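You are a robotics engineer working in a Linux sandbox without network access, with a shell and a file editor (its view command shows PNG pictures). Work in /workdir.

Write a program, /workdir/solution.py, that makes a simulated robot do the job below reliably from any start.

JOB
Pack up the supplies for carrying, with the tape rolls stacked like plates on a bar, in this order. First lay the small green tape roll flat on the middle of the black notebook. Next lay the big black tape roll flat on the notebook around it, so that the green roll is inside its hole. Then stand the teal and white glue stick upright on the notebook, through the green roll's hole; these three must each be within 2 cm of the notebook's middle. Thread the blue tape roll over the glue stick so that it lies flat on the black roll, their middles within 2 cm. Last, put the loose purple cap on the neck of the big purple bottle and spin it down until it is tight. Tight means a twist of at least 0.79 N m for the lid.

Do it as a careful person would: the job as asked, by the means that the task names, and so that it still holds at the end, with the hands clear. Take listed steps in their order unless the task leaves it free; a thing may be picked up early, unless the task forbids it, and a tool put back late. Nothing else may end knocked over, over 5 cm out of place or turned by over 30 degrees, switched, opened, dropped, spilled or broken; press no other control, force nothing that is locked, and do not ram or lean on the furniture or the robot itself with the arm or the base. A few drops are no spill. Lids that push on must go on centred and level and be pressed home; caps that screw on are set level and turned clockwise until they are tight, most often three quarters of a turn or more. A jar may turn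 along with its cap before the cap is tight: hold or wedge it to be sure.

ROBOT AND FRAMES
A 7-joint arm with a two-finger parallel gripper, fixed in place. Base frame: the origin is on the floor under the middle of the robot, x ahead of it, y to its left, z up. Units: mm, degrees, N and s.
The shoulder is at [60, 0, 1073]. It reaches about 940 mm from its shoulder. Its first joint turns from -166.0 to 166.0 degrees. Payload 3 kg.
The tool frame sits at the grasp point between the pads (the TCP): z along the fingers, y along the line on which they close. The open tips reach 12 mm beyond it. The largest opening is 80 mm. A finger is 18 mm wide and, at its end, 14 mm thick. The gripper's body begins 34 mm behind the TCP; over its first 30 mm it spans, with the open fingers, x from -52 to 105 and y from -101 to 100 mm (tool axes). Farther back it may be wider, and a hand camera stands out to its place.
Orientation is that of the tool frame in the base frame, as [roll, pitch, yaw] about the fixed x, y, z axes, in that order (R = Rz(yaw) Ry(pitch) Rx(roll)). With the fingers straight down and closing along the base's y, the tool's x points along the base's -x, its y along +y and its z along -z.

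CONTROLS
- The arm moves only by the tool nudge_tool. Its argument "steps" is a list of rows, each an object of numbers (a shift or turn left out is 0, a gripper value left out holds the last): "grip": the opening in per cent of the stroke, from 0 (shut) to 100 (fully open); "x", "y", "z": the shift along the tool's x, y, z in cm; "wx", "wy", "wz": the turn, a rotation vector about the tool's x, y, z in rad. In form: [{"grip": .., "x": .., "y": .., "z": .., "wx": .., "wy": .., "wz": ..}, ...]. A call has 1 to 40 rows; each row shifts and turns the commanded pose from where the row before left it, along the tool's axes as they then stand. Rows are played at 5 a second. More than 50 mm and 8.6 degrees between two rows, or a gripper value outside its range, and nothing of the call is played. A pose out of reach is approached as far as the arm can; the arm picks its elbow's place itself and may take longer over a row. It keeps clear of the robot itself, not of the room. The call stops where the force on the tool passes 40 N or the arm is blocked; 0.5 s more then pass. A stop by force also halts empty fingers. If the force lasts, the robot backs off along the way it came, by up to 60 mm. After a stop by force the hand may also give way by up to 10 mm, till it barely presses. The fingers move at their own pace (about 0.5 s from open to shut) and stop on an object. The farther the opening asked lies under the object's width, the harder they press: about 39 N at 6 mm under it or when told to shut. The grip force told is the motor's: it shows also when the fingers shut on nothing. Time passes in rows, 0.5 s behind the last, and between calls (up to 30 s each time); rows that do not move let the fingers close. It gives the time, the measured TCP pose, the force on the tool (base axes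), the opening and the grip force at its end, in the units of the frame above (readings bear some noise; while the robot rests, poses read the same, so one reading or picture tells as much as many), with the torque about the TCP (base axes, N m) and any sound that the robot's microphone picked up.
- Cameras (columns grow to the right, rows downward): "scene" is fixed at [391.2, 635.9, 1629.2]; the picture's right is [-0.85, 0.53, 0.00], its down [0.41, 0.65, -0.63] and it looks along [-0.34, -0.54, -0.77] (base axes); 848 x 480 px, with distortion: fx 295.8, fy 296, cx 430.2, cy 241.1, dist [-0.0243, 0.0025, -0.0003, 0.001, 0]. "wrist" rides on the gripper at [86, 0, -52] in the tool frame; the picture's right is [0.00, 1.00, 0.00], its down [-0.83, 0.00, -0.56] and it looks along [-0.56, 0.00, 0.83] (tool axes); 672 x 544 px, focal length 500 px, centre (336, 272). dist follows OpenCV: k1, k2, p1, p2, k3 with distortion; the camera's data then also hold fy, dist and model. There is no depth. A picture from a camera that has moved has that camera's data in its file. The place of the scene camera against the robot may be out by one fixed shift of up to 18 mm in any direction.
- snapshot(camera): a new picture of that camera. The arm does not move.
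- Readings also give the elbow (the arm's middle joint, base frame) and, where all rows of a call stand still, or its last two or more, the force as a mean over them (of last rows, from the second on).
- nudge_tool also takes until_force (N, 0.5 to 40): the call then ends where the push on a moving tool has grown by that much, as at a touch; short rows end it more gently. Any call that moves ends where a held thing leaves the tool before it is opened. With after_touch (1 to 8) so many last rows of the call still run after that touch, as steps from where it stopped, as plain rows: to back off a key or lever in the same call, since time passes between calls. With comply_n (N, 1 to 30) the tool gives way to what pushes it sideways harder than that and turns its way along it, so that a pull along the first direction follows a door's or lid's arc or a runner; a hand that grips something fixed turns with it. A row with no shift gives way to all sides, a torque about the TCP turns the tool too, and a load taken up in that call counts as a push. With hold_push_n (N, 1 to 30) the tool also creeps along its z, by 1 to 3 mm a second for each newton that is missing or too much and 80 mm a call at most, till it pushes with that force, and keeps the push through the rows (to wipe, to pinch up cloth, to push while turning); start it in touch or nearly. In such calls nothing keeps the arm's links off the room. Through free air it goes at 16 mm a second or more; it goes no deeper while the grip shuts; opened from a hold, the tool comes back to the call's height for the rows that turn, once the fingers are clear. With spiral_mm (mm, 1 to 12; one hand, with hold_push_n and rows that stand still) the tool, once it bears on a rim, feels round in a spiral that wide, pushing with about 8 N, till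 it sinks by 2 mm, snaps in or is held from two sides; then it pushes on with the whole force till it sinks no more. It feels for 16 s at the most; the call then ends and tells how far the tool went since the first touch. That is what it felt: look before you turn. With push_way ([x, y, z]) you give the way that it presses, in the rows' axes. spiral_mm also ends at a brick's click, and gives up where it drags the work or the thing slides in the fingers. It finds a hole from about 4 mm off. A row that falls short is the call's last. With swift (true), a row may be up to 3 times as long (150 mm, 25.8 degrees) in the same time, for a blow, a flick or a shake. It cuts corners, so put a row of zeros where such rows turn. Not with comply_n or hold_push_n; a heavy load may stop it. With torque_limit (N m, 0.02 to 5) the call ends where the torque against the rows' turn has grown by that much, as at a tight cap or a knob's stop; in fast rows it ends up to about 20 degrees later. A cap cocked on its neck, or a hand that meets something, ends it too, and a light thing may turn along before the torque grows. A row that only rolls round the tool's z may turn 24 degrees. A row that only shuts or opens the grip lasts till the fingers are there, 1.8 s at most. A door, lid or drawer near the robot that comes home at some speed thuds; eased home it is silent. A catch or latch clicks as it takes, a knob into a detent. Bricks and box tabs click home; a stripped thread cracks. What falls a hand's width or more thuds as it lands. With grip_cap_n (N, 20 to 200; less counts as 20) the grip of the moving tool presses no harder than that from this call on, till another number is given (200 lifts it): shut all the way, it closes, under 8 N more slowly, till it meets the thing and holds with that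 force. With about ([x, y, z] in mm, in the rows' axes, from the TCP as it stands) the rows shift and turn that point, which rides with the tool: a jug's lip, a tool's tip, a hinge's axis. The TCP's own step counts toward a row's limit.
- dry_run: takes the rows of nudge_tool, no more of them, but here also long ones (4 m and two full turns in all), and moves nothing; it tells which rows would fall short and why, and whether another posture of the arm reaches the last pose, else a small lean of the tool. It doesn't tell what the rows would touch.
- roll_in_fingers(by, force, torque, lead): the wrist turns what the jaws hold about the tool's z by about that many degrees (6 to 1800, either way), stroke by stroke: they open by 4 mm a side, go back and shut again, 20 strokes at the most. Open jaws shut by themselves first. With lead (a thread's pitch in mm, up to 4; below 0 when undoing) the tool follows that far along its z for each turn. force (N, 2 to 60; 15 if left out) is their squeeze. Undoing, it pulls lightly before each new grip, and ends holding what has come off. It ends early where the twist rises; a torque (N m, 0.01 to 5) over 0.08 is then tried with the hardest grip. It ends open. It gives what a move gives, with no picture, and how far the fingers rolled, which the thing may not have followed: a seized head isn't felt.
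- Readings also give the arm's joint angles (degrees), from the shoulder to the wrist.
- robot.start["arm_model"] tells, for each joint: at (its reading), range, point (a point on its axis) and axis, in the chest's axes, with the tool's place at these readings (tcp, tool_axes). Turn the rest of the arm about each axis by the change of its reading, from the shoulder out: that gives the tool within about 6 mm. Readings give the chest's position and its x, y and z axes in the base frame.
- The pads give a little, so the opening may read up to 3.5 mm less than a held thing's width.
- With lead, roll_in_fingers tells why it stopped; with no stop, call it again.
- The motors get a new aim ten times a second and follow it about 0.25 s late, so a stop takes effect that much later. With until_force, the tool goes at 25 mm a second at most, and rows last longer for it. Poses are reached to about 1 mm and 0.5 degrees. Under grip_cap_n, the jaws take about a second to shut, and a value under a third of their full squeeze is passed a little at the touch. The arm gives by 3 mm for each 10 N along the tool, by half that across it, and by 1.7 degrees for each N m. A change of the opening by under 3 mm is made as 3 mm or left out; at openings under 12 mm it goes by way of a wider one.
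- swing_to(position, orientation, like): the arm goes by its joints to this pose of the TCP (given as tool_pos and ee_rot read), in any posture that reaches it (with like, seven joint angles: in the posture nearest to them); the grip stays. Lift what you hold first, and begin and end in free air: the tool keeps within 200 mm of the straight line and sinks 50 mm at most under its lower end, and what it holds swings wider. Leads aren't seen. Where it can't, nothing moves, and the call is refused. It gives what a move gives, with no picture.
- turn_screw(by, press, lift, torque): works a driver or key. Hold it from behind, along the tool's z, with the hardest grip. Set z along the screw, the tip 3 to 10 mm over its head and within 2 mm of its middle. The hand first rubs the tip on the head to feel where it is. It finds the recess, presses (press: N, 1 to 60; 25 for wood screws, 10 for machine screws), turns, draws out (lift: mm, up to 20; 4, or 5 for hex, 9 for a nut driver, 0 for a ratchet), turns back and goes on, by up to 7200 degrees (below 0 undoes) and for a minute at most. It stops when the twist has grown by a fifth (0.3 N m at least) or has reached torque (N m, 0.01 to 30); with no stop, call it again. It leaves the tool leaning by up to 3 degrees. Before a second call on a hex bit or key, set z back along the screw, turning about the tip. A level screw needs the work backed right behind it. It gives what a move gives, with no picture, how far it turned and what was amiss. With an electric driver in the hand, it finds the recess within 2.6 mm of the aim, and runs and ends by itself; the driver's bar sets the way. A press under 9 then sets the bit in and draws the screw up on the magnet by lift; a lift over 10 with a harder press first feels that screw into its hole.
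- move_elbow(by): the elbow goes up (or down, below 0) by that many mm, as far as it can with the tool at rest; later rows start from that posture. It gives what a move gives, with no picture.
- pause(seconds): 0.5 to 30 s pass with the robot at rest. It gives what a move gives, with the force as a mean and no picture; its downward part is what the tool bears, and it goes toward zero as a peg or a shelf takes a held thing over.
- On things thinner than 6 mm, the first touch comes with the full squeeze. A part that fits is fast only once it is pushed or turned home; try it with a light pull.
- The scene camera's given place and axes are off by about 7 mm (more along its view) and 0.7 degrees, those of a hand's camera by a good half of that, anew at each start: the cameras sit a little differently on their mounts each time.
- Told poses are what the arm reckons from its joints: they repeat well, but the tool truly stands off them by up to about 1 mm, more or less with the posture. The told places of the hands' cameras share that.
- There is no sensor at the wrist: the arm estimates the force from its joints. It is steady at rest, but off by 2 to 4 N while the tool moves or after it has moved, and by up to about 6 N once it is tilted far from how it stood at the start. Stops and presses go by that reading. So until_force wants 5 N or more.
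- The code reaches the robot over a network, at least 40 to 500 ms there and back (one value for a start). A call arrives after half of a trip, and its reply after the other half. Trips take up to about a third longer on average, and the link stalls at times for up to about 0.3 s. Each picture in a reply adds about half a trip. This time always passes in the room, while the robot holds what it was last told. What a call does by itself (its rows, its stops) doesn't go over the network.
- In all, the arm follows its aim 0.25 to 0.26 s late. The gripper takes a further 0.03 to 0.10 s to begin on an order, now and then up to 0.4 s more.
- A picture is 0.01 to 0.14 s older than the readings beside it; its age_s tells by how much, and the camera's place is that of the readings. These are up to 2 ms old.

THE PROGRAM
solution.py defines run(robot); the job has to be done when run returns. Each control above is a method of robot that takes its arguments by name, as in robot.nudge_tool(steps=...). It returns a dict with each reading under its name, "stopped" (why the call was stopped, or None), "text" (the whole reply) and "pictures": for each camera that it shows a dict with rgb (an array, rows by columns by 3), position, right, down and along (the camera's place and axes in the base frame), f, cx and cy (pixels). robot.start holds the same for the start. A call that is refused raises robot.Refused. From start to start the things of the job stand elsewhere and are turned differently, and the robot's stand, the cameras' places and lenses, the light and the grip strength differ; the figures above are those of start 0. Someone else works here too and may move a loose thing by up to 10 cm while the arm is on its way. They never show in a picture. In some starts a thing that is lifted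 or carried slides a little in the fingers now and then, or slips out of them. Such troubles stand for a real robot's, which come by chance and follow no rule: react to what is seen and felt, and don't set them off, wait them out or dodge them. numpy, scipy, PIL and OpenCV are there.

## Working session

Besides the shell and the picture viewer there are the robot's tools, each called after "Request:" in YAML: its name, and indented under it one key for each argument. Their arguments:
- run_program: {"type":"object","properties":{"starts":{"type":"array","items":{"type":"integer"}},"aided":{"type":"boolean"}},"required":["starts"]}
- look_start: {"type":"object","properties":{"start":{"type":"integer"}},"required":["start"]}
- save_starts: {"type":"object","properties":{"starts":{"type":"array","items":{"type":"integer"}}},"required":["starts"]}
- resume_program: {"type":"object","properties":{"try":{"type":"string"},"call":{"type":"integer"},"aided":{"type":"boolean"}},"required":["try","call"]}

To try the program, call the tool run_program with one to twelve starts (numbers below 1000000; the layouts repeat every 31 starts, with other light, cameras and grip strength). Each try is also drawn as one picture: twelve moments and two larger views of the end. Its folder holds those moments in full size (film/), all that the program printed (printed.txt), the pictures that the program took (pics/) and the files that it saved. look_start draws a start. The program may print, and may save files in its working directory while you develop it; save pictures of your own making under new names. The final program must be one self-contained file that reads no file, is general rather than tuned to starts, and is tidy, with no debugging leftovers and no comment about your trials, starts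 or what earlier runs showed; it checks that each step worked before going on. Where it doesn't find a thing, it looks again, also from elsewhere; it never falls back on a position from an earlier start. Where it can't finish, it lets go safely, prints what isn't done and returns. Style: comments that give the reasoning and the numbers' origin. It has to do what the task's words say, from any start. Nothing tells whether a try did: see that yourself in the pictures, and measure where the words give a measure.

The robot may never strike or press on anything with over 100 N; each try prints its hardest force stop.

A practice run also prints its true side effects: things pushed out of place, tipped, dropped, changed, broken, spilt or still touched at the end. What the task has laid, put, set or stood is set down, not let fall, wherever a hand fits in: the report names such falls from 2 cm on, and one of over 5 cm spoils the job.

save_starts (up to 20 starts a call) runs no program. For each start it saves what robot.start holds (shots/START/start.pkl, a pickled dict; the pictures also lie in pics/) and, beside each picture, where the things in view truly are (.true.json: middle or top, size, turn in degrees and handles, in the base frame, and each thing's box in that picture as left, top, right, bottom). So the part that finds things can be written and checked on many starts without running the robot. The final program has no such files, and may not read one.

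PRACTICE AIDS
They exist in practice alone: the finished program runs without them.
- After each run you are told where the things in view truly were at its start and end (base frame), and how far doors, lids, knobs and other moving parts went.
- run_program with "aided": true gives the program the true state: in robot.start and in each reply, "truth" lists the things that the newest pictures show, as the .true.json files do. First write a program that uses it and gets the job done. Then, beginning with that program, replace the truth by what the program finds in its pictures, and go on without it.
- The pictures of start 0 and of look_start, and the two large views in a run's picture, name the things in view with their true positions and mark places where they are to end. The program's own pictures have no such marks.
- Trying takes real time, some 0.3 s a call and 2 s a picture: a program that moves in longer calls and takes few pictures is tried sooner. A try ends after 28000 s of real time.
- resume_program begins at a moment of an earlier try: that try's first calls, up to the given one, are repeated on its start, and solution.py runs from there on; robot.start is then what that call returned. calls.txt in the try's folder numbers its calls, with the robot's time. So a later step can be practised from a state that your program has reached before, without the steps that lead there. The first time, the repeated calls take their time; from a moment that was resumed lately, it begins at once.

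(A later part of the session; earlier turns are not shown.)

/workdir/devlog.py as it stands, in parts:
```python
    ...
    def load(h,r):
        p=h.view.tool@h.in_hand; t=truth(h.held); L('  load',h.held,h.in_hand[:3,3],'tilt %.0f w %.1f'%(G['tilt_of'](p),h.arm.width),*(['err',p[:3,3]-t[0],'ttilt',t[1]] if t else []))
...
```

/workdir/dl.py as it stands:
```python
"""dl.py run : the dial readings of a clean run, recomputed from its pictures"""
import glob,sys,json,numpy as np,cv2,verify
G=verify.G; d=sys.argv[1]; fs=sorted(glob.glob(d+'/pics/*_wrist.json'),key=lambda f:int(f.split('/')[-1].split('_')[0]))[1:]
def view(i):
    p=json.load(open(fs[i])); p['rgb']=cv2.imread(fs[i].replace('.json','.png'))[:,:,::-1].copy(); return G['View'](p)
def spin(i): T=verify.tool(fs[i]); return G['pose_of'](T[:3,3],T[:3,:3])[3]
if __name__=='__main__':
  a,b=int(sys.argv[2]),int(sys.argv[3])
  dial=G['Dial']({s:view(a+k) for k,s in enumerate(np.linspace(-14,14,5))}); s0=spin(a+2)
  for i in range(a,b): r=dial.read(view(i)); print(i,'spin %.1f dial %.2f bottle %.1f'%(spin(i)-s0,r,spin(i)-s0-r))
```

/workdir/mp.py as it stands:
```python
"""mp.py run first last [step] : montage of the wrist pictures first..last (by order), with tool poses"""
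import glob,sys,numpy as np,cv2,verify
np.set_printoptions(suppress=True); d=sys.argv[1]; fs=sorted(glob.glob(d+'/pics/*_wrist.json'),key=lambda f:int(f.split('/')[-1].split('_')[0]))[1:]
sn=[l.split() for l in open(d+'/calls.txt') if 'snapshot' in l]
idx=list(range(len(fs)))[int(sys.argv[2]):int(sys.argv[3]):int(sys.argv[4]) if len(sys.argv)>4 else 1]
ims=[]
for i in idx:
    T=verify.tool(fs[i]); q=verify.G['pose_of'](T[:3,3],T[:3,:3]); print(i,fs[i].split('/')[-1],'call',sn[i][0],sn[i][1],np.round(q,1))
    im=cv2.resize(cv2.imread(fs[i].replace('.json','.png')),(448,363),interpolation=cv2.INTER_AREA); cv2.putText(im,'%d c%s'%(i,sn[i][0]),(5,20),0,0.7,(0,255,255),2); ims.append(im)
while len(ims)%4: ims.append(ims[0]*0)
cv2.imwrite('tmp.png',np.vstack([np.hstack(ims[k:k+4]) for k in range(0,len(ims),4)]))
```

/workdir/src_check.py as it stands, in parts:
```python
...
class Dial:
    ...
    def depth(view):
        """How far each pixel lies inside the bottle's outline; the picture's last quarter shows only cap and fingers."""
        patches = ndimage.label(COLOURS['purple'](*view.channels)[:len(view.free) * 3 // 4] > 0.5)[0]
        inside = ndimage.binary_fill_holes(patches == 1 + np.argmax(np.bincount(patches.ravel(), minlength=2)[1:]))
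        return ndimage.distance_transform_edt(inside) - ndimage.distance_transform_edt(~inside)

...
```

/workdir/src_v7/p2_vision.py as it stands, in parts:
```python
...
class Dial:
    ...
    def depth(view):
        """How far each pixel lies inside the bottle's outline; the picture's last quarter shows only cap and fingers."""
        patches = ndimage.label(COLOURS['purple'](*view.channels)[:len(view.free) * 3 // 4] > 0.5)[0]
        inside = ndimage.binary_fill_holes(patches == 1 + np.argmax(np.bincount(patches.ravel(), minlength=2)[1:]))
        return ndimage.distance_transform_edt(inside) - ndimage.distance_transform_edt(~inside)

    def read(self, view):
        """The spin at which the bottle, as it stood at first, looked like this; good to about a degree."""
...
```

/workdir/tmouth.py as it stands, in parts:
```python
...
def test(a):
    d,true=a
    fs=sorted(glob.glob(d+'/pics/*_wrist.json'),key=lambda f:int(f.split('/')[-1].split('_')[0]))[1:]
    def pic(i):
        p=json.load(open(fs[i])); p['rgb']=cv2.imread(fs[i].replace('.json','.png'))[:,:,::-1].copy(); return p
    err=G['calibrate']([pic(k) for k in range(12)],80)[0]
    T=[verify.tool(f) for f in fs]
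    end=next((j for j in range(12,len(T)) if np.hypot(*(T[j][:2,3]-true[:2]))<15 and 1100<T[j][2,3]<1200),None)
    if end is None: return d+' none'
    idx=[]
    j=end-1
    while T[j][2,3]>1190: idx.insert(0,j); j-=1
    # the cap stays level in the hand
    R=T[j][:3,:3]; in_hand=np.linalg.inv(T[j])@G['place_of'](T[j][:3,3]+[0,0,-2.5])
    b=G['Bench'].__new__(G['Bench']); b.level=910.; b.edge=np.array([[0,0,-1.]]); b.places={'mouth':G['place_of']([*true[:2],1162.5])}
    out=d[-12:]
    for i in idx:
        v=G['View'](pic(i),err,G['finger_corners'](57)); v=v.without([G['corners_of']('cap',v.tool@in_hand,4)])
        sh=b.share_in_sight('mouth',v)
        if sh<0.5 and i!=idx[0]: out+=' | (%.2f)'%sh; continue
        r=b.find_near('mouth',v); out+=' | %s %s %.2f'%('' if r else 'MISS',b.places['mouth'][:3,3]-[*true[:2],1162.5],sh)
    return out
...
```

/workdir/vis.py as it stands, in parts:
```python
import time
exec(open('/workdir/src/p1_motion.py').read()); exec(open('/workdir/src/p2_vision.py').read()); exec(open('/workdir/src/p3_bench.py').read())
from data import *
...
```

Request:
run_program:
  starts: [515,516,517,518,519,520,521,522,523,524,525,526]

```text
start 515: the program ran to its end; ended at 612 s after 392 calls; force stops 1, the hardest at 40 N; side effects: none; picture: runs/075_start515/film.png
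truly, at the start (base frame, mm): insulating tape middle [274.0, 514.0, 919.0], turned -124.0 degrees; notebook middle [571.0, 346.0, 916.0], turned 29.0 degrees; duct tape middle [855.0, 363.0, 934.0], turned -149.0 degrees; glue stick middle [430.0, 290.0, 958.0], turned -68.0 degrees; masking tape middle [750.0, 63.0, 922.0], turned -36.0 degrees; laundry detergent middle [238.0, 745.0, 1051.0], turned -34.0 degrees
truly, at the end (base frame, mm): insulating tape middle [573.0, 346.0, 932.0], turned -160.0 degrees; notebook middle [571.0, 346.0, 916.0], turned 29.0 degrees; duct tape middle [572.0, 350.0, 947.0], turned -124.0 degrees; glue stick middle [575.0, 347.0, 971.0], turned -69.0 degrees; masking tape middle [581.0, 338.0, 983.0], turned -11.0 degrees; laundry detergent middle [241.0, 749.0, 1051.0], turned -36.0 degrees
truly, parts that move: tool drawer slides from 0 (shut) to 420 (open) mm: 0 at the start, 0 to 0 on the way, 0 at the end; kettle lid turns from 0 (shut) to 82 (open) degrees: -0 at the start, -0 to -0 on the way, -0 at the end; spare socket switch turns from -10 (shut) to 10 (open) degrees: -10 at the start, -10 to -10 on the way, -10 at the end; kettle switch turns from 0 (shut) to 14 (open) degrees: 0 at the start, 0 to 0 on the way, 0 at the end; tape drawer slides from 0 (shut) to 420 (open) mm: 0 at the start, 0 to 0 on the way, 0 at the end
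Done.

start 516: the program ran to its end; ended at 700 s after 471 calls; force stops 4, the hardest at 40 N; side effects: none; picture: runs/075_start516/film.png
truly, at the start (base frame, mm): insulating tape middle [316.0, 457.0, 919.0], turned 177.0 degrees; notebook middle [586.0, 348.0, 916.0], turned 147.0 degrees; duct tape middle [660.0, 169.0, 934.0], turned -52.0 degrees; glue stick middle [511.0, 213.0, 958.0], turned -61.0 degrees; masking tape middle [837.0, -58.0, 922.0], turned 90.0 degrees; laundry detergent middle [456.0, 542.0, 1051.0], turned 117.0 degrees
truly, at the end (base frame, mm): insulating tape middle [583.0, 351.0, 932.0], turned 178.0 degrees; notebook middle [586.0, 348.0, 916.0], turned 147.0 degrees; duct tape middle [583.0, 351.0, 947.0], turned -2.0 degrees; glue stick middle [583.0, 351.0, 971.0], turned -48.0 degrees; masking tape middle [574.0, 354.0, 983.0], turned 152.0 degrees; laundry detergent middle [463.0, 540.0, 1051.0], turned 116.0 degrees; lid middle [463.0, 540.0, 1177.0], turned 129.0 degrees
truly, parts that move: tool drawer slides from 0 (shut) to 420 (open) mm: 0 at the start, 0 to 0 on the way, 0 at the end; kettle switch turns from 0 (shut) to 14 (open) degrees: 0 at the start, 0 to 0 on the way, 0 at the end; tape drawer slides from 0 (shut) to 420 (open) mm: 0 at the start, 0 to 0 on the way, 0 at the end
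Trouble: the cap is not tight yet
Done.

start 517: the program ran to its end; ended at 785 s after 483 calls; force stops 2, the hardest at 40 N; side effects: none; picture: runs/075_start517/film.png
truly, at the start (base frame, mm): insulating tape middle [286.0, 393.0, 919.0], turned -83.0 degrees; notebook middle [497.0, 285.0, 916.0], turned -134.0 degrees; duct tape middle [791.0, 271.0, 934.0], turned -165.0 degrees; glue stick middle [700.0, 45.0, 958.0], turned -177.0 degrees; masking tape middle [859.0, 21.0, 922.0], turned -27.0 degrees; laundry detergent middle [395.0, 484.0, 1051.0], turned -41.0 degrees
truly, at the end (base frame, mm): insulating tape middle [495.0, 284.0, 932.0], turned -107.0 degrees; notebook middle [497.0, 285.0, 916.0], turned -134.0 degrees; duct tape middle [494.0, 285.0, 947.0], turned -128.0 degrees; glue stick middle [496.0, 285.0, 971.0], turned -153.0 degrees; masking tape middle [487.0, 287.0, 983.0], turned -3.0 degrees; laundry detergent middle [396.0, 481.0, 1051.0], turned -92.0 degrees; lid middle [396.0, 481.0, 1177.0], turned 67.0 degrees
truly, parts that move: tool drawer slides from 0 (shut) to 420 (open) mm: 0 at the start, 0 to 0 on the way, 0 at the end
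Trouble: the glue stick did not come to lie in its place
Trouble: the cap is not tight yet
Done.

start 518: the program ran to its end; ended at 734 s after 483 calls; force stops 4, the hardest at 40 N; side effects: none; picture: runs/075_start518/film.png
truly, at the start (base frame, mm): insulating tape middle [460.0, 306.0, 919.0], turned 37.0 degrees; notebook middle [509.0, 438.0, 916.0], turned 45.0 degrees; duct tape middle [746.0, 359.0, 934.0], turned 158.0 degrees; glue stick middle [713.0, 212.0, 958.0], turned -131.0 degrees; masking tape middle [827.0, 98.0, 922.0], turned -37.0 degrees; laundry detergent middle [284.0, 493.0, 1051.0], turned -137.0 degrees
truly, at the end (base frame, mm): insulating tape middle [511.0, 439.0, 932.0], turned 73.0 degrees; notebook middle [509.0, 438.0, 916.0], turned 45.0 degrees; duct tape middle [509.0, 440.0, 947.0], turned -112.0 degrees; glue stick middle [511.0, 439.0, 971.0], turned -107.0 degrees; masking tape middle [504.0, 432.0, 983.0], turned 57.0 degrees; laundry detergent middle [283.0, 494.0, 1051.0], turned -138.0 degrees; lid middle [283.0, 494.0, 1177.0], turned 128.0 degrees
truly, parts that move: kettle switch turns from 0 (shut) to 14 (open) degrees: 0 at the start, 0 to 0 on the way, 0 at the end; kettle lid turns from 0 (shut) to 82 (open) degrees: -0 at the start, -0 to -0 on the way, -0 at the end; tool drawer slides from 0 (shut) to 420 (open) mm: 0 at the start, 0 to 0 on the way, 0 at the end; tape drawer slides from 0 (shut) to 420 (open) mm: 0 at the start, 0 to 0 on the way, 0 at the end
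Trouble: stopped in row 10: the held thing left the tool; the commanded pose is now the measured one
Trouble: the cap is not tight yet
Done.

start 519: the program ran to its end; ended at 557 s after 337 calls; force stops 0; side effects: none; picture: runs/075_start519/film.png
truly, at the start (base frame, mm): insulating tape middle [274.0, 436.0, 919.0], turned 150.0 degrees; notebook middle [543.0, 321.0, 916.0], turned 40.0 degrees; duct tape middle [721.0, 105.0, 934.0], turned 66.0 degrees; glue stick middle [585.0, 132.0, 958.0], turned -171.0 degrees; masking tape middle [818.0, -50.0, 922.0], turned -44.0 degrees; laundry detergent middle [311.0, 636.0, 1051.0], turned 137.0 degrees
truly, at the end (base frame, mm): insulating tape middle [547.0, 322.0, 932.0], turned 114.0 degrees; notebook middle [543.0, 321.0, 916.0], turned 40.0 degrees; duct tape middle [549.0, 322.0, 947.0], turned 90.0 degrees; glue stick middle [548.0, 322.0, 971.0], turned -146.0 degrees; masking tape middle [539.0, 326.0, 983.0], turned -8.0 degrees; laundry detergent middle [313.0, 637.0, 1051.0], turned 137.0 degrees; lid middle [313.0, 637.0, 1177.0], turned 155.0 degrees
truly, parts that move: tool drawer slides from 0 (shut) to 420 (open) mm: 0 at the start, 0 to 0 on the way, 0 at the end; kettle switch turns from 0 (shut) to 14 (open) degrees: 0 at the start, 0 to 0 on the way, 0 at the end; kettle lid turns from 0 (shut) to 82 (open) degrees: -0 at the start, -0 to -0 on the way, -0 at the end; tape drawer slides from 0 (shut) to 420 (open) mm: 0 at the start, 0 to 0 on the way, 0 at the end
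Done.

start 520: the program ran to its end; ended at 560 s after 363 calls; force stops 2, the hardest at 40 N; side effects: none; picture: runs/075_start520/film.png
truly, at the start (base frame, mm): insulating tape middle [513.0, 42.0, 919.0], turned -87.0 degrees; notebook middle [670.0, -118.0, 916.0], turned -2.0 degrees; duct tape middle [705.0, -330.0, 934.0], turned -87.0 degrees; glue stick middle [523.0, -150.0, 958.0], turned -79.0 degrees; masking tape middle [558.0, -449.0, 922.0], turned 177.0 degrees; laundry detergent middle [690.0, 130.0, 1051.0], turned 0.0 degrees
truly, at the end (base frame, mm): insulating tape middle [673.0, -120.0, 932.0], turned -100.0 degrees; notebook middle [670.0, -118.0, 916.0], turned -2.0 degrees; duct tape middle [673.0, -122.0, 947.0], turned -75.0 degrees; glue stick middle [674.0, -120.0, 971.0], turned -67.0 degrees; masking tape middle [676.0, -131.0, 983.0], turned -162.0 degrees; laundry detergent middle [692.0, 128.0, 1051.0], turned 0.0 degrees; lid middle [692.0, 128.0, 1177.0], turned 83.0 degrees
truly, parts that move: kettle switch turns from 0 (shut) to 14 (open) degrees: 0 at the start, 0 to 0 on the way, 0 at the end; kettle lid turns from 0 (shut) to 82 (open) degrees: -0 at the start, -0 to -0 on the way, -0 at the end; tool drawer slides from 0 (shut) to 420 (open) mm: 0 at the start, 0 to 0 on the way, 0 at the end; tape drawer slides from 0 (shut) to 420 (open) mm: 0 at the start, 0 to 0 on the way, 0 at the end
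Done.

start 521: the program ran to its end; ended at 1074 s after 731 calls; force stops 10, the hardest at 40 N; side effects: none; picture: runs/075_start521/film.png
truly, at the start (base frame, mm): insulating tape middle [457.0, 297.0, 919.0], turned 167.0 degrees; notebook middle [540.0, 448.0, 916.0], turned 47.0 degrees; duct tape middle [778.0, 356.0, 934.0], turned 130.0 degrees; glue stick middle [546.0, 229.0, 958.0], turned -161.0 degrees; masking tape middle [669.0, 81.0, 922.0], turned 25.0 degrees; laundry detergent middle [315.0, 665.0, 1051.0], turned 125.0 degrees
truly, at the end (base frame, mm): insulating tape middle [541.0, 454.0, 932.0], turned 165.0 degrees; notebook middle [540.0, 448.0, 916.0], turned 47.0 degrees; duct tape middle [540.0, 455.0, 947.0], turned 130.0 degrees; glue stick middle [541.0, 455.0, 971.0], turned -133.0 degrees; masking tape middle [547.0, 448.0, 983.0], turned 72.0 degrees; laundry detergent middle [318.0, 669.0, 1051.0], turned 125.0 degrees; lid middle [318.0, 669.0, 1177.0], turned 167.0 degrees
Trouble: the glue stick slid in the fingers
Trouble: the cap is not tight yet
Trouble: the cap is not tight yet
Trouble: the cap is not tight yet
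Done.

start 522: the program ran to its end; ended at 623 s after 440 calls; force stops 3, the hardest at 40 N; side effects: none; picture: runs/075_start522/film.png
truly, at the start (base frame, mm): insulating tape middle [400.0, 466.0, 919.0], turned 50.0 degrees; notebook middle [443.0, 320.0, 916.0], turned -45.0 degrees; duct tape middle [656.0, 259.0, 934.0], turned 42.0 degrees; glue stick middle [594.0, 136.0, 958.0], turned -80.0 degrees; masking tape middle [778.0, 90.0, 922.0], turned -33.0 degrees; laundry detergent middle [269.0, 502.0, 1051.0], turned -149.0 degrees
truly, at the end (base frame, mm): insulating tape middle [445.0, 320.0, 932.0], turned -11.0 degrees; notebook middle [443.0, 320.0, 916.0], turned -45.0 degrees; duct tape middle [443.0, 319.0, 947.0], turned 63.0 degrees; glue stick middle [444.0, 320.0, 971.0], turned -56.0 degrees; masking tape middle [450.0, 314.0, 983.0], turned -9.0 degrees; laundry detergent middle [272.0, 503.0, 1051.0], turned -149.0 degrees; lid middle [272.0, 503.0, 1177.0], turned 153.0 degrees
truly, parts that move: tool drawer slides from 0 (shut) to 420 (open) mm: 0 at the start, 0 to 0 on the way, 0 at the end; kettle switch turns from 0 (shut) to 14 (open) degrees: 0 at the start, 0 to 0 on the way, 0 at the end; kettle lid turns from 0 (shut) to 82 (open) degrees: -0 at the start, -0 to -0 on the way, -0 at the end; tape drawer slides from 0 (shut) to 420 (open) mm: 0 at the start, 0 to 0 on the way, 0 at the end
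Trouble: the cap is not tight yet
Done.

start 523: the program ran to its end; ended at 510 s after 334 calls; force stops 0; side effects: none; picture: runs/075_start523/film.png
truly, at the start (base frame, mm): insulating tape middle [382.0, 433.0, 919.0], turned -30.0 degrees; notebook middle [587.0, 366.0, 916.0], turned -45.0 degrees; duct tape middle [810.0, 241.0, 934.0], turned -146.0 degrees; glue stick middle [683.0, 223.0, 958.0], turned -168.0 degrees; masking tape middle [744.0, 78.0, 922.0], turned 154.0 degrees; laundry detergent middle [483.0, 571.0, 1051.0], turned 142.0 degrees
truly, at the end (base frame, mm): insulating tape middle [588.0, 362.0, 932.0], turned -42.0 degrees; notebook middle [587.0, 366.0, 916.0], turned -45.0 degrees; duct tape middle [591.0, 362.0, 947.0], turned -100.0 degrees; glue stick middle [589.0, 361.0, 971.0], turned -156.0 degrees; masking tape middle [594.0, 354.0, 983.0], turned 179.0 degrees; laundry detergent middle [483.0, 572.0, 1051.0], turned 142.0 degrees; lid middle [483.0, 572.0, 1177.0], turned 145.0 degrees
truly, parts that move: tool drawer slides from 0 (shut) to 420 (open) mm: 0 at the start, 0 to 0 on the way, 0 at the end; kettle switch turns from 0 (shut) to 14 (open) degrees: 0 at the start, 0 to 0 on the way, 0 at the end; kettle lid turns from 0 (shut) to 82 (open) degrees: -0 at the start, -0 to -0 on the way, -0 at the end
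Done.

start 524: the program ran to its end; ended at 837 s after 516 calls; force stops 5, the hardest at 40 N; side effects: none; picture: runs/075_start524/film.png
truly, at the start (base frame, mm): insulating tape middle [221.0, 446.0, 919.0], turned 58.0 degrees; notebook middle [455.0, 307.0, 916.0], turned 122.0 degrees; duct tape middle [752.0, 275.0, 934.0], turned 120.0 degrees; glue stick middle [593.0, 153.0, 958.0], turned 172.0 degrees; masking tape middle [839.0, 66.0, 922.0], turned -149.0 degrees; laundry detergent middle [361.0, 544.0, 1051.0], turned 45.0 degrees
truly, at the end (base frame, mm): insulating tape middle [453.0, 308.0, 932.0], turned -19.0 degrees; notebook middle [455.0, 307.0, 916.0], turned 122.0 degrees; duct tape middle [450.0, 310.0, 947.0], turned 147.0 degrees; glue stick middle [453.0, 308.0, 971.0], turned -164.0 degrees; masking tape middle [461.0, 303.0, 983.0], turned -116.0 degrees; laundry detergent middle [361.0, 546.0, 1051.0], turned 45.0 degrees; lid middle [361.0, 546.0, 1177.0], turned 131.0 degrees
truly, parts that move: tool drawer slides from 0 (shut) to 420 (open) mm: 0 at the start, 0 to 0 on the way, 0 at the end; kettle switch turns from 0 (shut) to 14 (open) degrees: 0 at the start, 0 to 0 on the way, 0 at the end; kettle lid turns from 0 (shut) to 82 (open) degrees: -0 at the start, -0 to -0 on the way, -0 at the end; tape drawer slides from 0 (shut) to 420 (open) mm: 0 at the start, 0 to 0 on the way, 0 at the end
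Trouble: the green tape roll is not properly in the hand
Trouble: stopped in row 13: the held thing left the tool; the commanded pose is now the measured one
Trouble: the cap is not tight yet
Done.

start 525: the program ran to its end; ended at 568 s after 354 calls; force stops 0; side effects: none; picture: runs/075_start525/film.png
truly, at the start (base frame, mm): insulating tape middle [338.0, 335.0, 919.0], turned 61.0 degrees; notebook middle [497.0, 296.0, 916.0], turned 130.0 degrees; duct tape middle [823.0, 325.0, 934.0], turned -28.0 degrees; glue stick middle [599.0, 129.0, 958.0], turned 167.0 degrees; masking tape middle [759.0, -7.0, 922.0], turned 177.0 degrees; laundry detergent middle [417.0, 461.0, 1051.0], turned -125.0 degrees
truly, at the end (base frame, mm): insulating tape middle [497.0, 296.0, 932.0], turned 36.0 degrees; notebook middle [497.0, 296.0, 916.0], turned 130.0 degrees; duct tape middle [498.0, 300.0, 947.0], turned 4.0 degrees; glue stick middle [498.0, 296.0, 971.0], turned -145.0 degrees; masking tape middle [505.0, 288.0, 983.0], turned -158.0 degrees; laundry detergent middle [419.0, 460.0, 1051.0], turned -125.0 degrees; lid middle [419.0, 460.0, 1177.0], turned 129.0 degrees
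truly, parts that move: kettle lid turns from 0 (shut) to 82 (open) degrees: -0 at the start, -0 to -0 on the way, -0 at the end; kettle switch turns from 0 (shut) to 14 (open) degrees: 0 at the start, 0 to 0 on the way, 0 at the end; tool drawer slides from 0 (shut) to 420 (open) mm: 0 at the start, 0 to 0 on the way, 0 at the end
Trouble: stopped in row 3: the held thing left the tool; the commanded pose is now the measured one
Done.

start 526: the program ran to its end; ended at 521 s after 338 calls; force stops 1, the hardest at 40 N; side effects: none; picture: runs/075_start526/film.png
truly, at the start (base frame, mm): insulating tape middle [209.0, 532.0, 919.0], turned 67.0 degrees; notebook middle [453.0, 417.0, 916.0], turned 80.0 degrees; duct tape middle [740.0, 369.0, 934.0], turned -31.0 degrees; glue stick middle [525.0, 216.0, 958.0], turned 21.0 degrees; masking tape middle [774.0, 162.0, 922.0], turned -161.0 degrees; laundry detergent middle [361.0, 615.0, 1051.0], turned 45.0 degrees
truly, at the end (base frame, mm): insulating tape middle [450.0, 421.0, 932.0], turned 43.0 degrees; notebook middle [453.0, 417.0, 916.0], turned 80.0 degrees; duct tape middle [450.0, 421.0, 947.0], turned 5.0 degrees; glue stick middle [450.0, 422.0, 971.0], turned 45.0 degrees; masking tape middle [440.0, 424.0, 983.0], turned -111.0 degrees; laundry detergent middle [360.0, 616.0, 1051.0], turned 44.0 degrees; lid middle [360.0, 616.0, 1177.0], turned 130.0 degrees
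truly, parts that move: tool drawer slides from 0 (shut) to 420 (open) mm: 0 at the start, 0 to 0 on the way, 0 at the end; kettle switch turns from 0 (shut) to 14 (open) degrees: 0 at the start, 0 to 0 on the way, 0 at the end; kettle lid turns from 0 (shut) to 82 (open) degrees: -0 at the start, -0 to -0 on the way, -0 at the end; tape drawer slides from 0 (shut) to 420 (open) mm: 0 at the start, 0 to 0 on the way, 0 at the end
Done.
```

```bash
cd /workdir; cp solution.py final_candidate3.py; rm -rf src_v8; cp -r src src_v8; cp solution.py src_check.py
cat > mktruth.py <<'E'
N=['insulating tape','notebook','duct tape','glue stick','masking tape','laundry detergent','lid']
def write(f,R): open(f,'w').write('\n\n'.join('%d\ns: laundry detergent middle %s, turned %.1f degrees\ne: '%(s,b,t)+'; '.join('%s middle %s, turned %.1f degrees'%(n,list(v[:3]),v[3]) for n,v in zip(N,e)) for s,(b,t,e) in R.items())+'\n')
E
python3 - <<'E'
import mktruth
mktruth.write('truth075.txt',{
515:([238,745,1051],-34,[(573,346,932,-160),(571,346,916,29),(572,350,947,-124),(575,347,971,-69),(581,338,983,-11),(241,749,1051,-36)]),
516:([456,542,1051],117,[(583,351,932,178),(586,348,916,147),(583,351,947,-2),(583,351,971,-48),(574,354,983,152),(463,540,1051,116),(463,540,1177,129)]),
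517:([395,484,1051],-41,[(495,284,932,-107),(497,285,916,-134),(494,285,947,-128),(496,285,971,-153),(487,287,983,-3),(396,481,1051,-92),(396,481,1177,67)]),
518:([284,493,1051],-137,[(511,439,932,73),(509,438,916,45),(509,440,947,-112),(511,439,971,-107),(504,432,983,57),(283,494,1051,-138),(283,494,1177,128)]),
519:([311,636,1051],137,[(547,322,932,114),(543,321,916,40),(549,322,947,90),(548,322,971,-146),(539,326,983,-8),(313,637,1051,137),(313,637,1177,155)]),
520:([690,130,1051],0,[(673,-120,932,-100),(670,-118,916,-2),(673,-122,947,-75),(674,-120,971,-67),(676,-131,983,-162),(692,128,1051,0),(692,128,1177,83)]),
521:([315,665,1051],125,[(541,454,932,165),(540,448,916,47),(540,455,947,130),(541,455,971,-133),(547,448,983,72),(318,669,1051,125),(318,669,1177,167)]),
522:([269,502,1051],-149,[(445,320,932,-11),(443,320,916,-45),(443,319,947,63),(444,320,971,-56),(450,314,983,-9),(272,503,1051,-149),(272,503,1177,153)]),
523:([483,571,1051],142,[(588,362,932,-42),(587,366,916,-45),(591,362,947,-100),(589,361,971,-156),(594,354,983,179),(483,572,1051,142),(483,572,1177,145)]),
524:([361,544,1051],45,[(453,308,932,-19),(455,307,916,122),(450,310,947,147),(453,308,971,-164),(461,303,983,-116),(361,546,1051,45),(361,546,1177,131)]),
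525:([417,461,1051],-125,[(497,296,932,36),(497,296,916,130),(498,300,947,4),(498,296,971,-145),(505,288,983,-158),(419,460,1051,-125),(419,460,1177,129)]),
526:([361,615,1051],45,[(450,421,932,43),(453,417,916,80),(450,421,947,5),(450,422,971,45),(440,424,983,-111),(360,616,1051,44),(360,616,1177,130)]),
})
E
python3 verify.py truth075.txt; python3 mp.py runs/075_start517 45 200 | awk '{print $1,$4,$5,$(NF-3),$(NF-2)}' | tr '\n' ';'
```

```text
515 green 2/z932 black 4/z947 glue 4/z971 blue 15/z983 bottle 5mm -2deg | set-on rel 269 ('153', '160') past None
516 green 4/z932 black 4/z947 glue 4/z971 blue 9/z983 bottle 7mm -1deg | set-on rel 84 ('151', '158') past 23
517 green 2/z932 black 3/z947 glue 1/z971 blue 7/z983 bottle 3mm -51deg | set-on rel 298 ('190', '196') past 23
518 green 2/z932 black 2/z947 glue 2/z971 blue 9/z983 bottle 1mm -1deg | set-on rel 190 ('177', '184') past 24
519 green 4/z932 black 6/z947 glue 5/z971 blue 11/z983 bottle 2mm 0deg | set-on rel 80 ('152', '158') past 22
520 green 4/z932 black 5/z947 glue 4/z971 blue 9/z983 bottle 3mm 0deg | set-on rel 12 ('151', '158') past 25
521 green 6/z932 black 7/z947 glue 7/z971 blue 10/z983 bottle 5mm 0deg | set-on rel 57 ('179', '186') past 21
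522 green 2/z932 black 1/z947 glue 1/z971 blue 9/z983 bottle 3mm 0deg | set-on rel 154 ('149', '156') past 24
523 green 4/z932 black 6/z947 glue 5/z971 blue 9/z983 bottle 1mm 0deg | set-on rel 97 ('152', '158') past 20
524 green 2/z932 black 6/z947 glue 2/z971 blue 13/z983 bottle 2mm 0deg | set-on rel 12 ('200', '207') past 22
525 green 0/z932 black 4/z947 glue 1/z971 blue 14/z983 bottle 2mm 0deg | set-on rel 202 ('168', '175') past 24
526 green 5/z932 black 5/z947 glue 6/z971 blue 10/z983 bottle 1mm -1deg | set-on rel 12 ('153', '160') past 22
45 136 212.7 44.3 0.1;46 138 216.7 1061.6 41.9;47 140 221.6 1061.6 33.9;48 142 222.9 1061.7 34.;49 147 232.0 33.9 -0.1;50 149 234.7 0.1 -0.;51 153 242.2 1034.6 34.;52 155 243.9 977.1 34.1;53 160 250.6 961.7 34.1;54 162 255.7 1233.6 27.;55 164 257.2 1234.9 28.8;56 166 258.6 1234.9 28.8;57 175 274.2 1168.1 66.7;58 177 275.6 1168. 73.8;59 179 277.1 1167.9 80.6;60 181 278.5 1168.2 87.5;61 183 280.0 1168. 94.7;62 189 287.3 1164.5 66.8;63 197 297.7 66.7 -0.2;64 205 308.8 1164.2 66.8;65 214 320.6 1163.6 66.8;66 222 331.1 67. -0.3;67 230 341.8 66.8 -0.1;68 238 352.6 66.8 -0.2;69 246 363.9 1162.6 66.9;70 256 376.6 67.3 -0.2;71 265 388.4 1162.2 67.3;72 279 405.5 1161.8 81.6;73 293 422.7 71.8 -0.3;74 307 440.4 1161.9 77.8;75 318 456.2 1386.5 0.4;76 324 466.3 1165.1 67.1;77 326 467.7 1165.2 74.;78 328 469.2 1165.3 80.7;79 330 470.6 1165.2 88.;80 332 472.0 1165.4 94.9;81 338 479.3 1162.1 67.5;82 351 495.0 1161.7 81.9;83 359 525.6 1161.9 76.9;84 372 542.1 1162.1 71.7;85 378 570.7 1162. 67.1;86 393 588.9 1161.8 89.9;87 402 621.8 1161.9 85.3;88 414 635.4 1162. 67.7;89 423 667.0 1162. 62.8;90 437 685.0 1161.7 82.1;91 446 716.4 1161.7 76.7;92 460 733.8 1162.1 71.4;93 468 764.2 1161.6 66.9;94 477 779.2 1204.3 -0.;95 480 781.6 1192.6 0.2;
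```

```bash
cd /workdir; python3 dl.py runs/075_start517 57 75; python3 dl.py runs/075_start517 76 94 | tail -13; python3 - <<'E'
import sys,cv2,numpy as np
sys.argv=['x','runs/075_start517']
import dl
ims=[]
for i in (57,59,61,62,69,70,71,72,73,74,76,80):
    im=cv2.imread(dl.fs[i].replace('.json','.png')); d=dl.G['Dial'].depth(dl.view(i))
    im[:d.shape[0]][np.abs(d)<=1]=(0,255,0); im=cv2.resize(im,(448,363),interpolation=cv2.INTER_AREA); cv2.putText(im,str(i),(5,20),0,0.7,(0,255,255),2); ims.append(im)
cv2.imwrite('tmp.png',np.vstack([np.hstack(ims[k:k+4]) for k in range(0,12,4)]))
E
```

```text
57 spin -13.9 dial -14.00 bottle 0.1
58 spin -6.8 dial -7.00 bottle 0.2
59 spin 0.0 dial 0.00 bottle 0.0
60 spin 6.9 dial 6.75 bottle 0.1
61 spin 14.1 dial 14.00 bottle 0.1
62 spin -13.8 dial -13.50 bottle -0.3
63 spin -13.9 dial -13.50 bottle -0.4
64 spin -13.8 dial -13.50 bottle -0.3
65 spin -13.8 dial -13.25 bottle -0.6
66 spin -13.6 dial -13.25 bottle -0.4
67 spin -13.8 dial -13.50 bottle -0.3
68 spin -13.8 dial -13.50 bottle -0.3
69 spin -13.7 dial -13.50 bottle -0.2
70 spin -13.3 dial -11.75 bottle -1.5
71 spin -13.3 dial -3.50 bottle -9.8
72 spin 1.0 dial 1.75 bottle -0.7
73 spin -8.8 dial -7.50 bottle -1.3
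74 spin -2.8 dial -7.50 bottle 4.7
81 spin -13.2 dial 14.50 bottle -27.7
82 spin 1.3 dial 14.50 bottle -13.2
83 spin -3.8 dial 12.25 bottle -16.1
84 spin -9.0 dial 5.00 bottle -14.0
85 spin -13.5 dial 4.25 bottle -17.8
86 spin 9.2 dial 10.00 bottle -0.8
87 spin 4.6 dial 10.00 bottle -5.4
88 spin -13.0 dial 0.50 bottle -13.5
89 spin -17.9 dial 0.00 bottle -17.9
90 spin 1.4 dial 13.25 bottle -11.8
91 spin -4.0 dial 11.50 bottle -15.5
92 spin -9.3 dial 4.25 bottle -13.5
93 spin -13.8 dial 4.50 bottle -18.3
```

View /workdir/tmp.png

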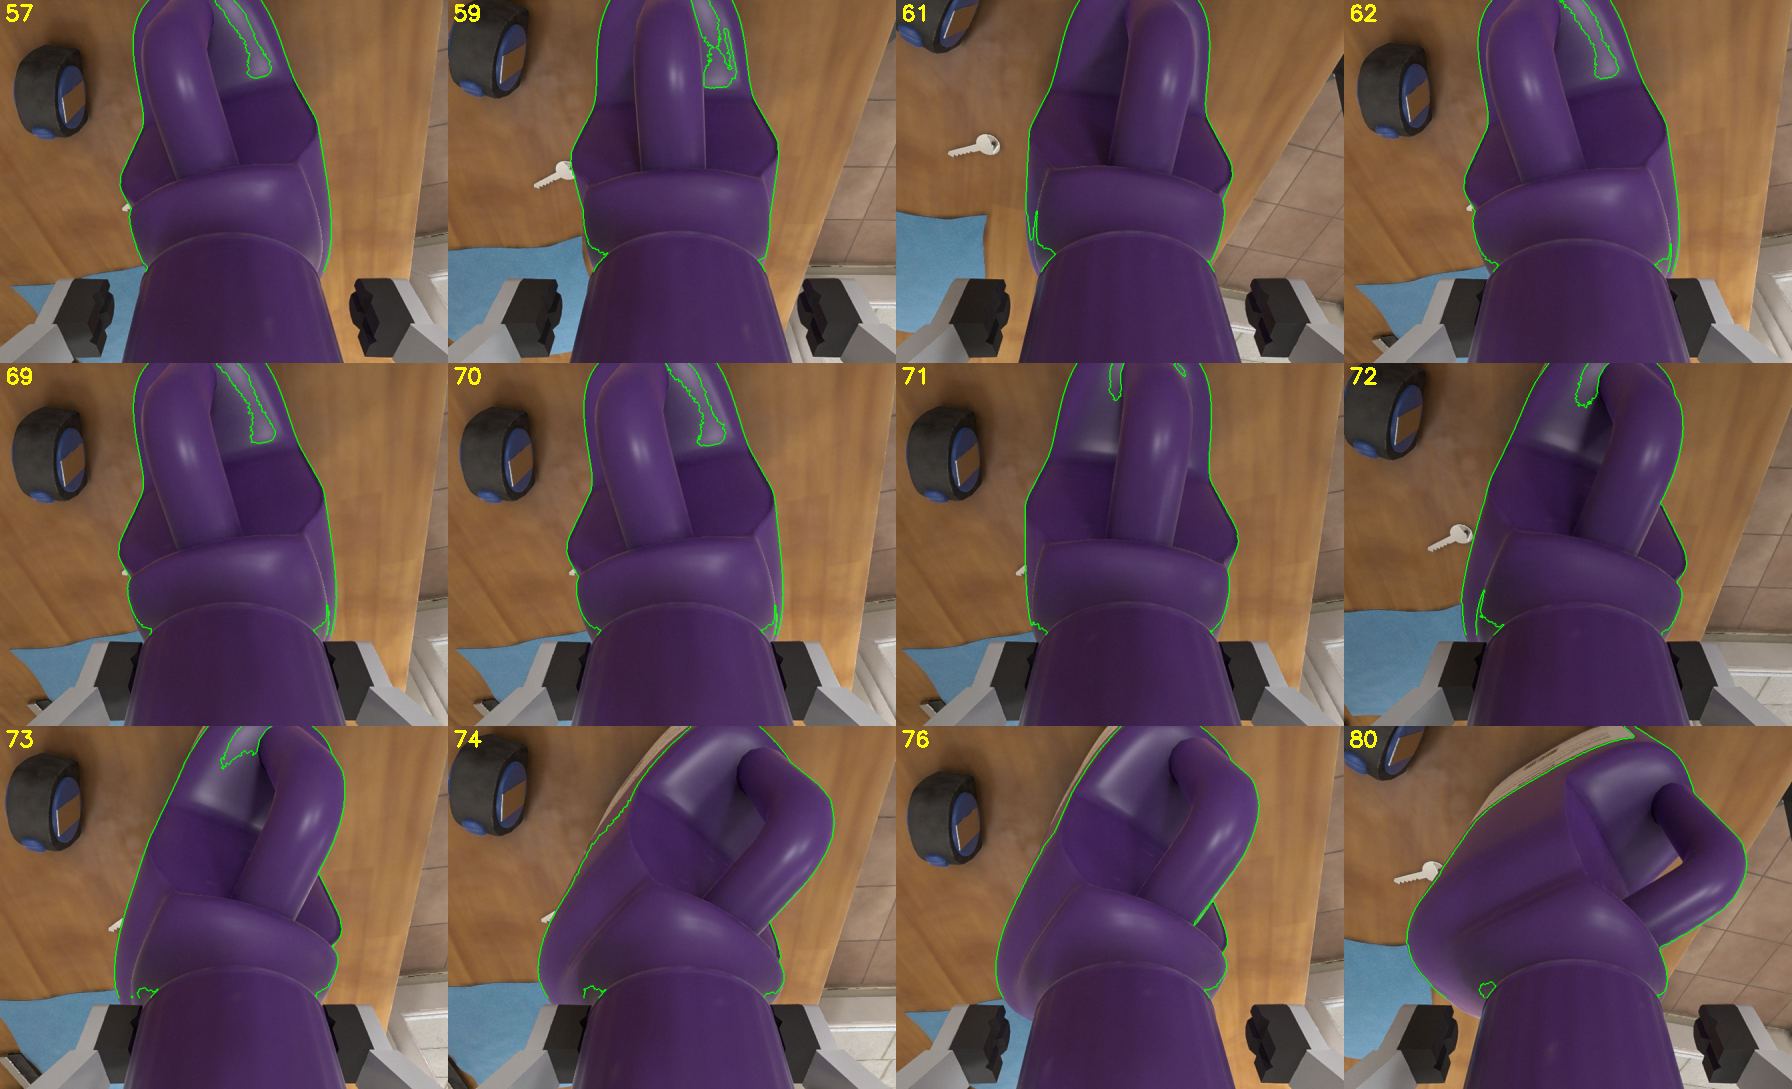

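```bash
cd /workdir; cat dial4.py | head -50; python3 - <<'E'
p='src/p2_vision.py'
s=open(p).read()
s=s.replace('''        inside = ndimage.binary_fill_holes(patches == 1 + np.argmax(np.bincount(patches.ravel(), minlength=2)[1:]))
''','''        body = patches == 1 + np.argmax(np.bincount(patches.ravel(), minlength=2)[1:])
        # Each row is filled from flank to flank, since highlights and the label cut notches into the purple.
        inside = np.maximum.accumulate(body, 1) & np.maximum.accumulate(body[:, ::-1], 1)[:, ::-1]
''')
open(p,'w').write(s)
E
./build.sh; nproc; cat > tdial.py <<'E'
import sys,glob,json,cv2,runpy,pickle,numpy as np,verify
from multiprocessing import Pool
cv2.setNumThreads(1)
O=runpy.run_path('final_candidate3.py'); N=runpy.run_path('solution.py')
def test(d):
    fs=sorted(glob.glob(d+'/pics/*_wrist.json'),key=lambda f:int(f.split('/')[-1].split('_')[0]))[1:]
    Q=[O['pose_of'](t[:3,3],t[:3,:3]) for t in map(verify.tool,fs)]
    def view(i):
        p=json.load(open(fs[i])); p['rgb']=cv2.imread(fs[i].replace('.json','.png'))[:,:,::-1].copy(); return O['View'](p)
    out=[]; i=12
    while i<len(fs)-6:
        if all(1150<Q[i+k][2]<1185 for k in range(5)) and np.all(np.abs(np.diff([Q[i+k][3] for k in range(5)])-7)<1.2):
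            V={s:view(i+k) for k,s in enumerate(np.linspace(-14,14,5))}; do,dn=O['Dial'](V),N['Dial'](V); s0=Q[i+2][3]; i+=5
            while i<len(fs) and 1150<Q[i][2]<1185 and np.hypot(*(Q[i]-Q[i-1])[:2])<10:
                v=view(i); out.append((i,Q[i][3]-s0,do.read(v),dn.read(v))); i+=1
        else: i+=1
    return d,np.array(out).reshape(-1,4)
D=sorted(sum([glob.glob('runs/%s_start*'%n) for n in sys.argv[1:]],[]))
R={}
with Pool(6) as p:
    for d,o in p.imap(test,D):
        R[d]=o
        if len(o):
            df=o[:,3]-o[:,2]; print(d[5:],len(o),'max %.1f'%np.abs(df).max(),'early old %.1f new %.1f'%(np.abs(o[:7,2]-o[:7,1]).max(),np.abs(o[:7,3]-o[:7,1]).max()),[(int(a),round(b),c,e) for a,b,c,e in o[np.abs(df)>1.6].tolist()][:6],flush=True)
pickle.dump(R,open('tdial.pkl','wb'))
E
time python3 tdial.py 075 071 070 069
```

```text
from dialx import *
import re
for run in sys.argv[1:]:
    L,ix=snaps(run); V=[G['View'](L[i][2]['pictures']['wrist']) for i in ix]
    D=G['Dial'](np.linspace(-14,14,5),V[:5]); t=[l for l in open(run+'/trace.txt') if ' dial ' in l]
    y0=float(re.search(r'Byaw (\S+)',t[0]).group(1))
    print(run,' '.join('%.1f/%.0f'%(G['as_pose'](v.tool)[3]-D.read(v),float(re.search(r'Byaw (\S+)',l).group(1))-y0) for v,l in zip(V[5:],t)))
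1418 solution.py
2
069_start334 18 max 0.0 early old 0.6 new 0.6 []
069_start335 17 max 0.0 early old 0.2 new 0.2 []
069_start337 22 max 0.2 early old 0.3 new 0.3 []
069_start338 17 max 0.0 early old 0.4 new 0.4 []
069_start339 24 max 0.0 early old 0.3 new 0.3 []
069_start340 21 max 0.0 early old 0.2 new 0.2 []
069_start341 26 max 0.2 early old 0.5 new 0.5 []
069_start342 20 max 0.5 early old 0.3 new 0.3 []
069_start344 75 max 3.8 early old 0.4 new 0.2 [(113, -3, 8.25, 10.25), (120, 7, 9.75, 6.75), (121, 14, 14.75, 11.0)]
069_start349 18 max 0.2 early old 0.6 new 0.6 []
069_start350 18 max 0.0 early old 0.2 new 0.2 []
070_start336 16 max 0.0 early old 0.3 new 0.3 []
070_start344 18 max 1.2 early old 0.6 new 0.6 []
070_start404 18 max 0.2 early old 0.2 new 0.2 []
070_start406 17 max 0.5 early old 0.5 new 0.7 []
070_start407 22 max 0.2 early old 0.4 new 0.4 []
070_start409 17 max 0.0 early old 0.6 new 0.6 []
070_start410 16 max 0.0 early old 0.4 new 0.4 []
070_start416 17 max 0.2 early old 0.4 new 0.4 []
070_start422 46 max 0.2 early old 0.8 new 0.8 []
070_start429 18 max 0.0 early old 0.9 new 0.9 []
070_start453 16 max 0.2 early old 0.2 new 0.1 []
071_start405 18 max 0.0 early old 0.3 new 0.3 []
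071_start410 29 max 0.0 early old 0.2 new 0.2 []
071_start411 22 max 0.2 early old 0.4 new 0.4 []
071_start412 18 max 0.0 early old 0.3 new 0.3 []
071_start413 27 max 0.2 early old 0.3 new 0.3 []
071_start414 20 max 0.8 early old 0.4 new 1.1 []
071_start415 17 max 0.0 early old 1.3 new 1.3 []
071_start417 17 max 0.0 early old 0.3 new 0.3 []
071_start418 22 max 0.5 early old 0.5 new 0.5 []
071_start436 20 max 0.0 early old 0.5 new 0.5 []
071_start441 26 max 0.0 early old 0.4 new 0.4 []
071_start484 25 max 0.2 early old 0.5 new 0.5 []
075_start515 21 max 0.0 early old 0.3 new 0.3 []
075_start516 29 max 0.0 early old 0.3 new 0.3 []
075_start517 26 max 27.2 early old 0.6 new 0.4 [(71, -13, -3.5, 12.0), (72, 1, 1.75, 19.75), (73, -9, -7.5, 19.75), (74, -3, -7.5, 19.75)]
075_start518 29 max 0.0 early old 0.3 new 0.3 []
075_start519 18 max 0.2 early old 0.4 new 0.4 []
075_start520 20 max 0.0 early old 0.3 new 0.3 []
075_start521 45 max 0.2 early old 0.4 new 0.4 []
075_start522 27 max 0.0 early old 0.8 new 0.8 []
075_start523 17 max 0.2 early old 0.5 new 0.5 []
075_start524 29 max 0.0 early old 0.2 new 0.2 []
075_start525 18 max 0.0 early old 0.3 new 0.3 []
075_start526 18 max 0.0 early old 0.4 new 0.4 []
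real	2m11.600s
user	4m16.408s
sys	0m2.353s
```

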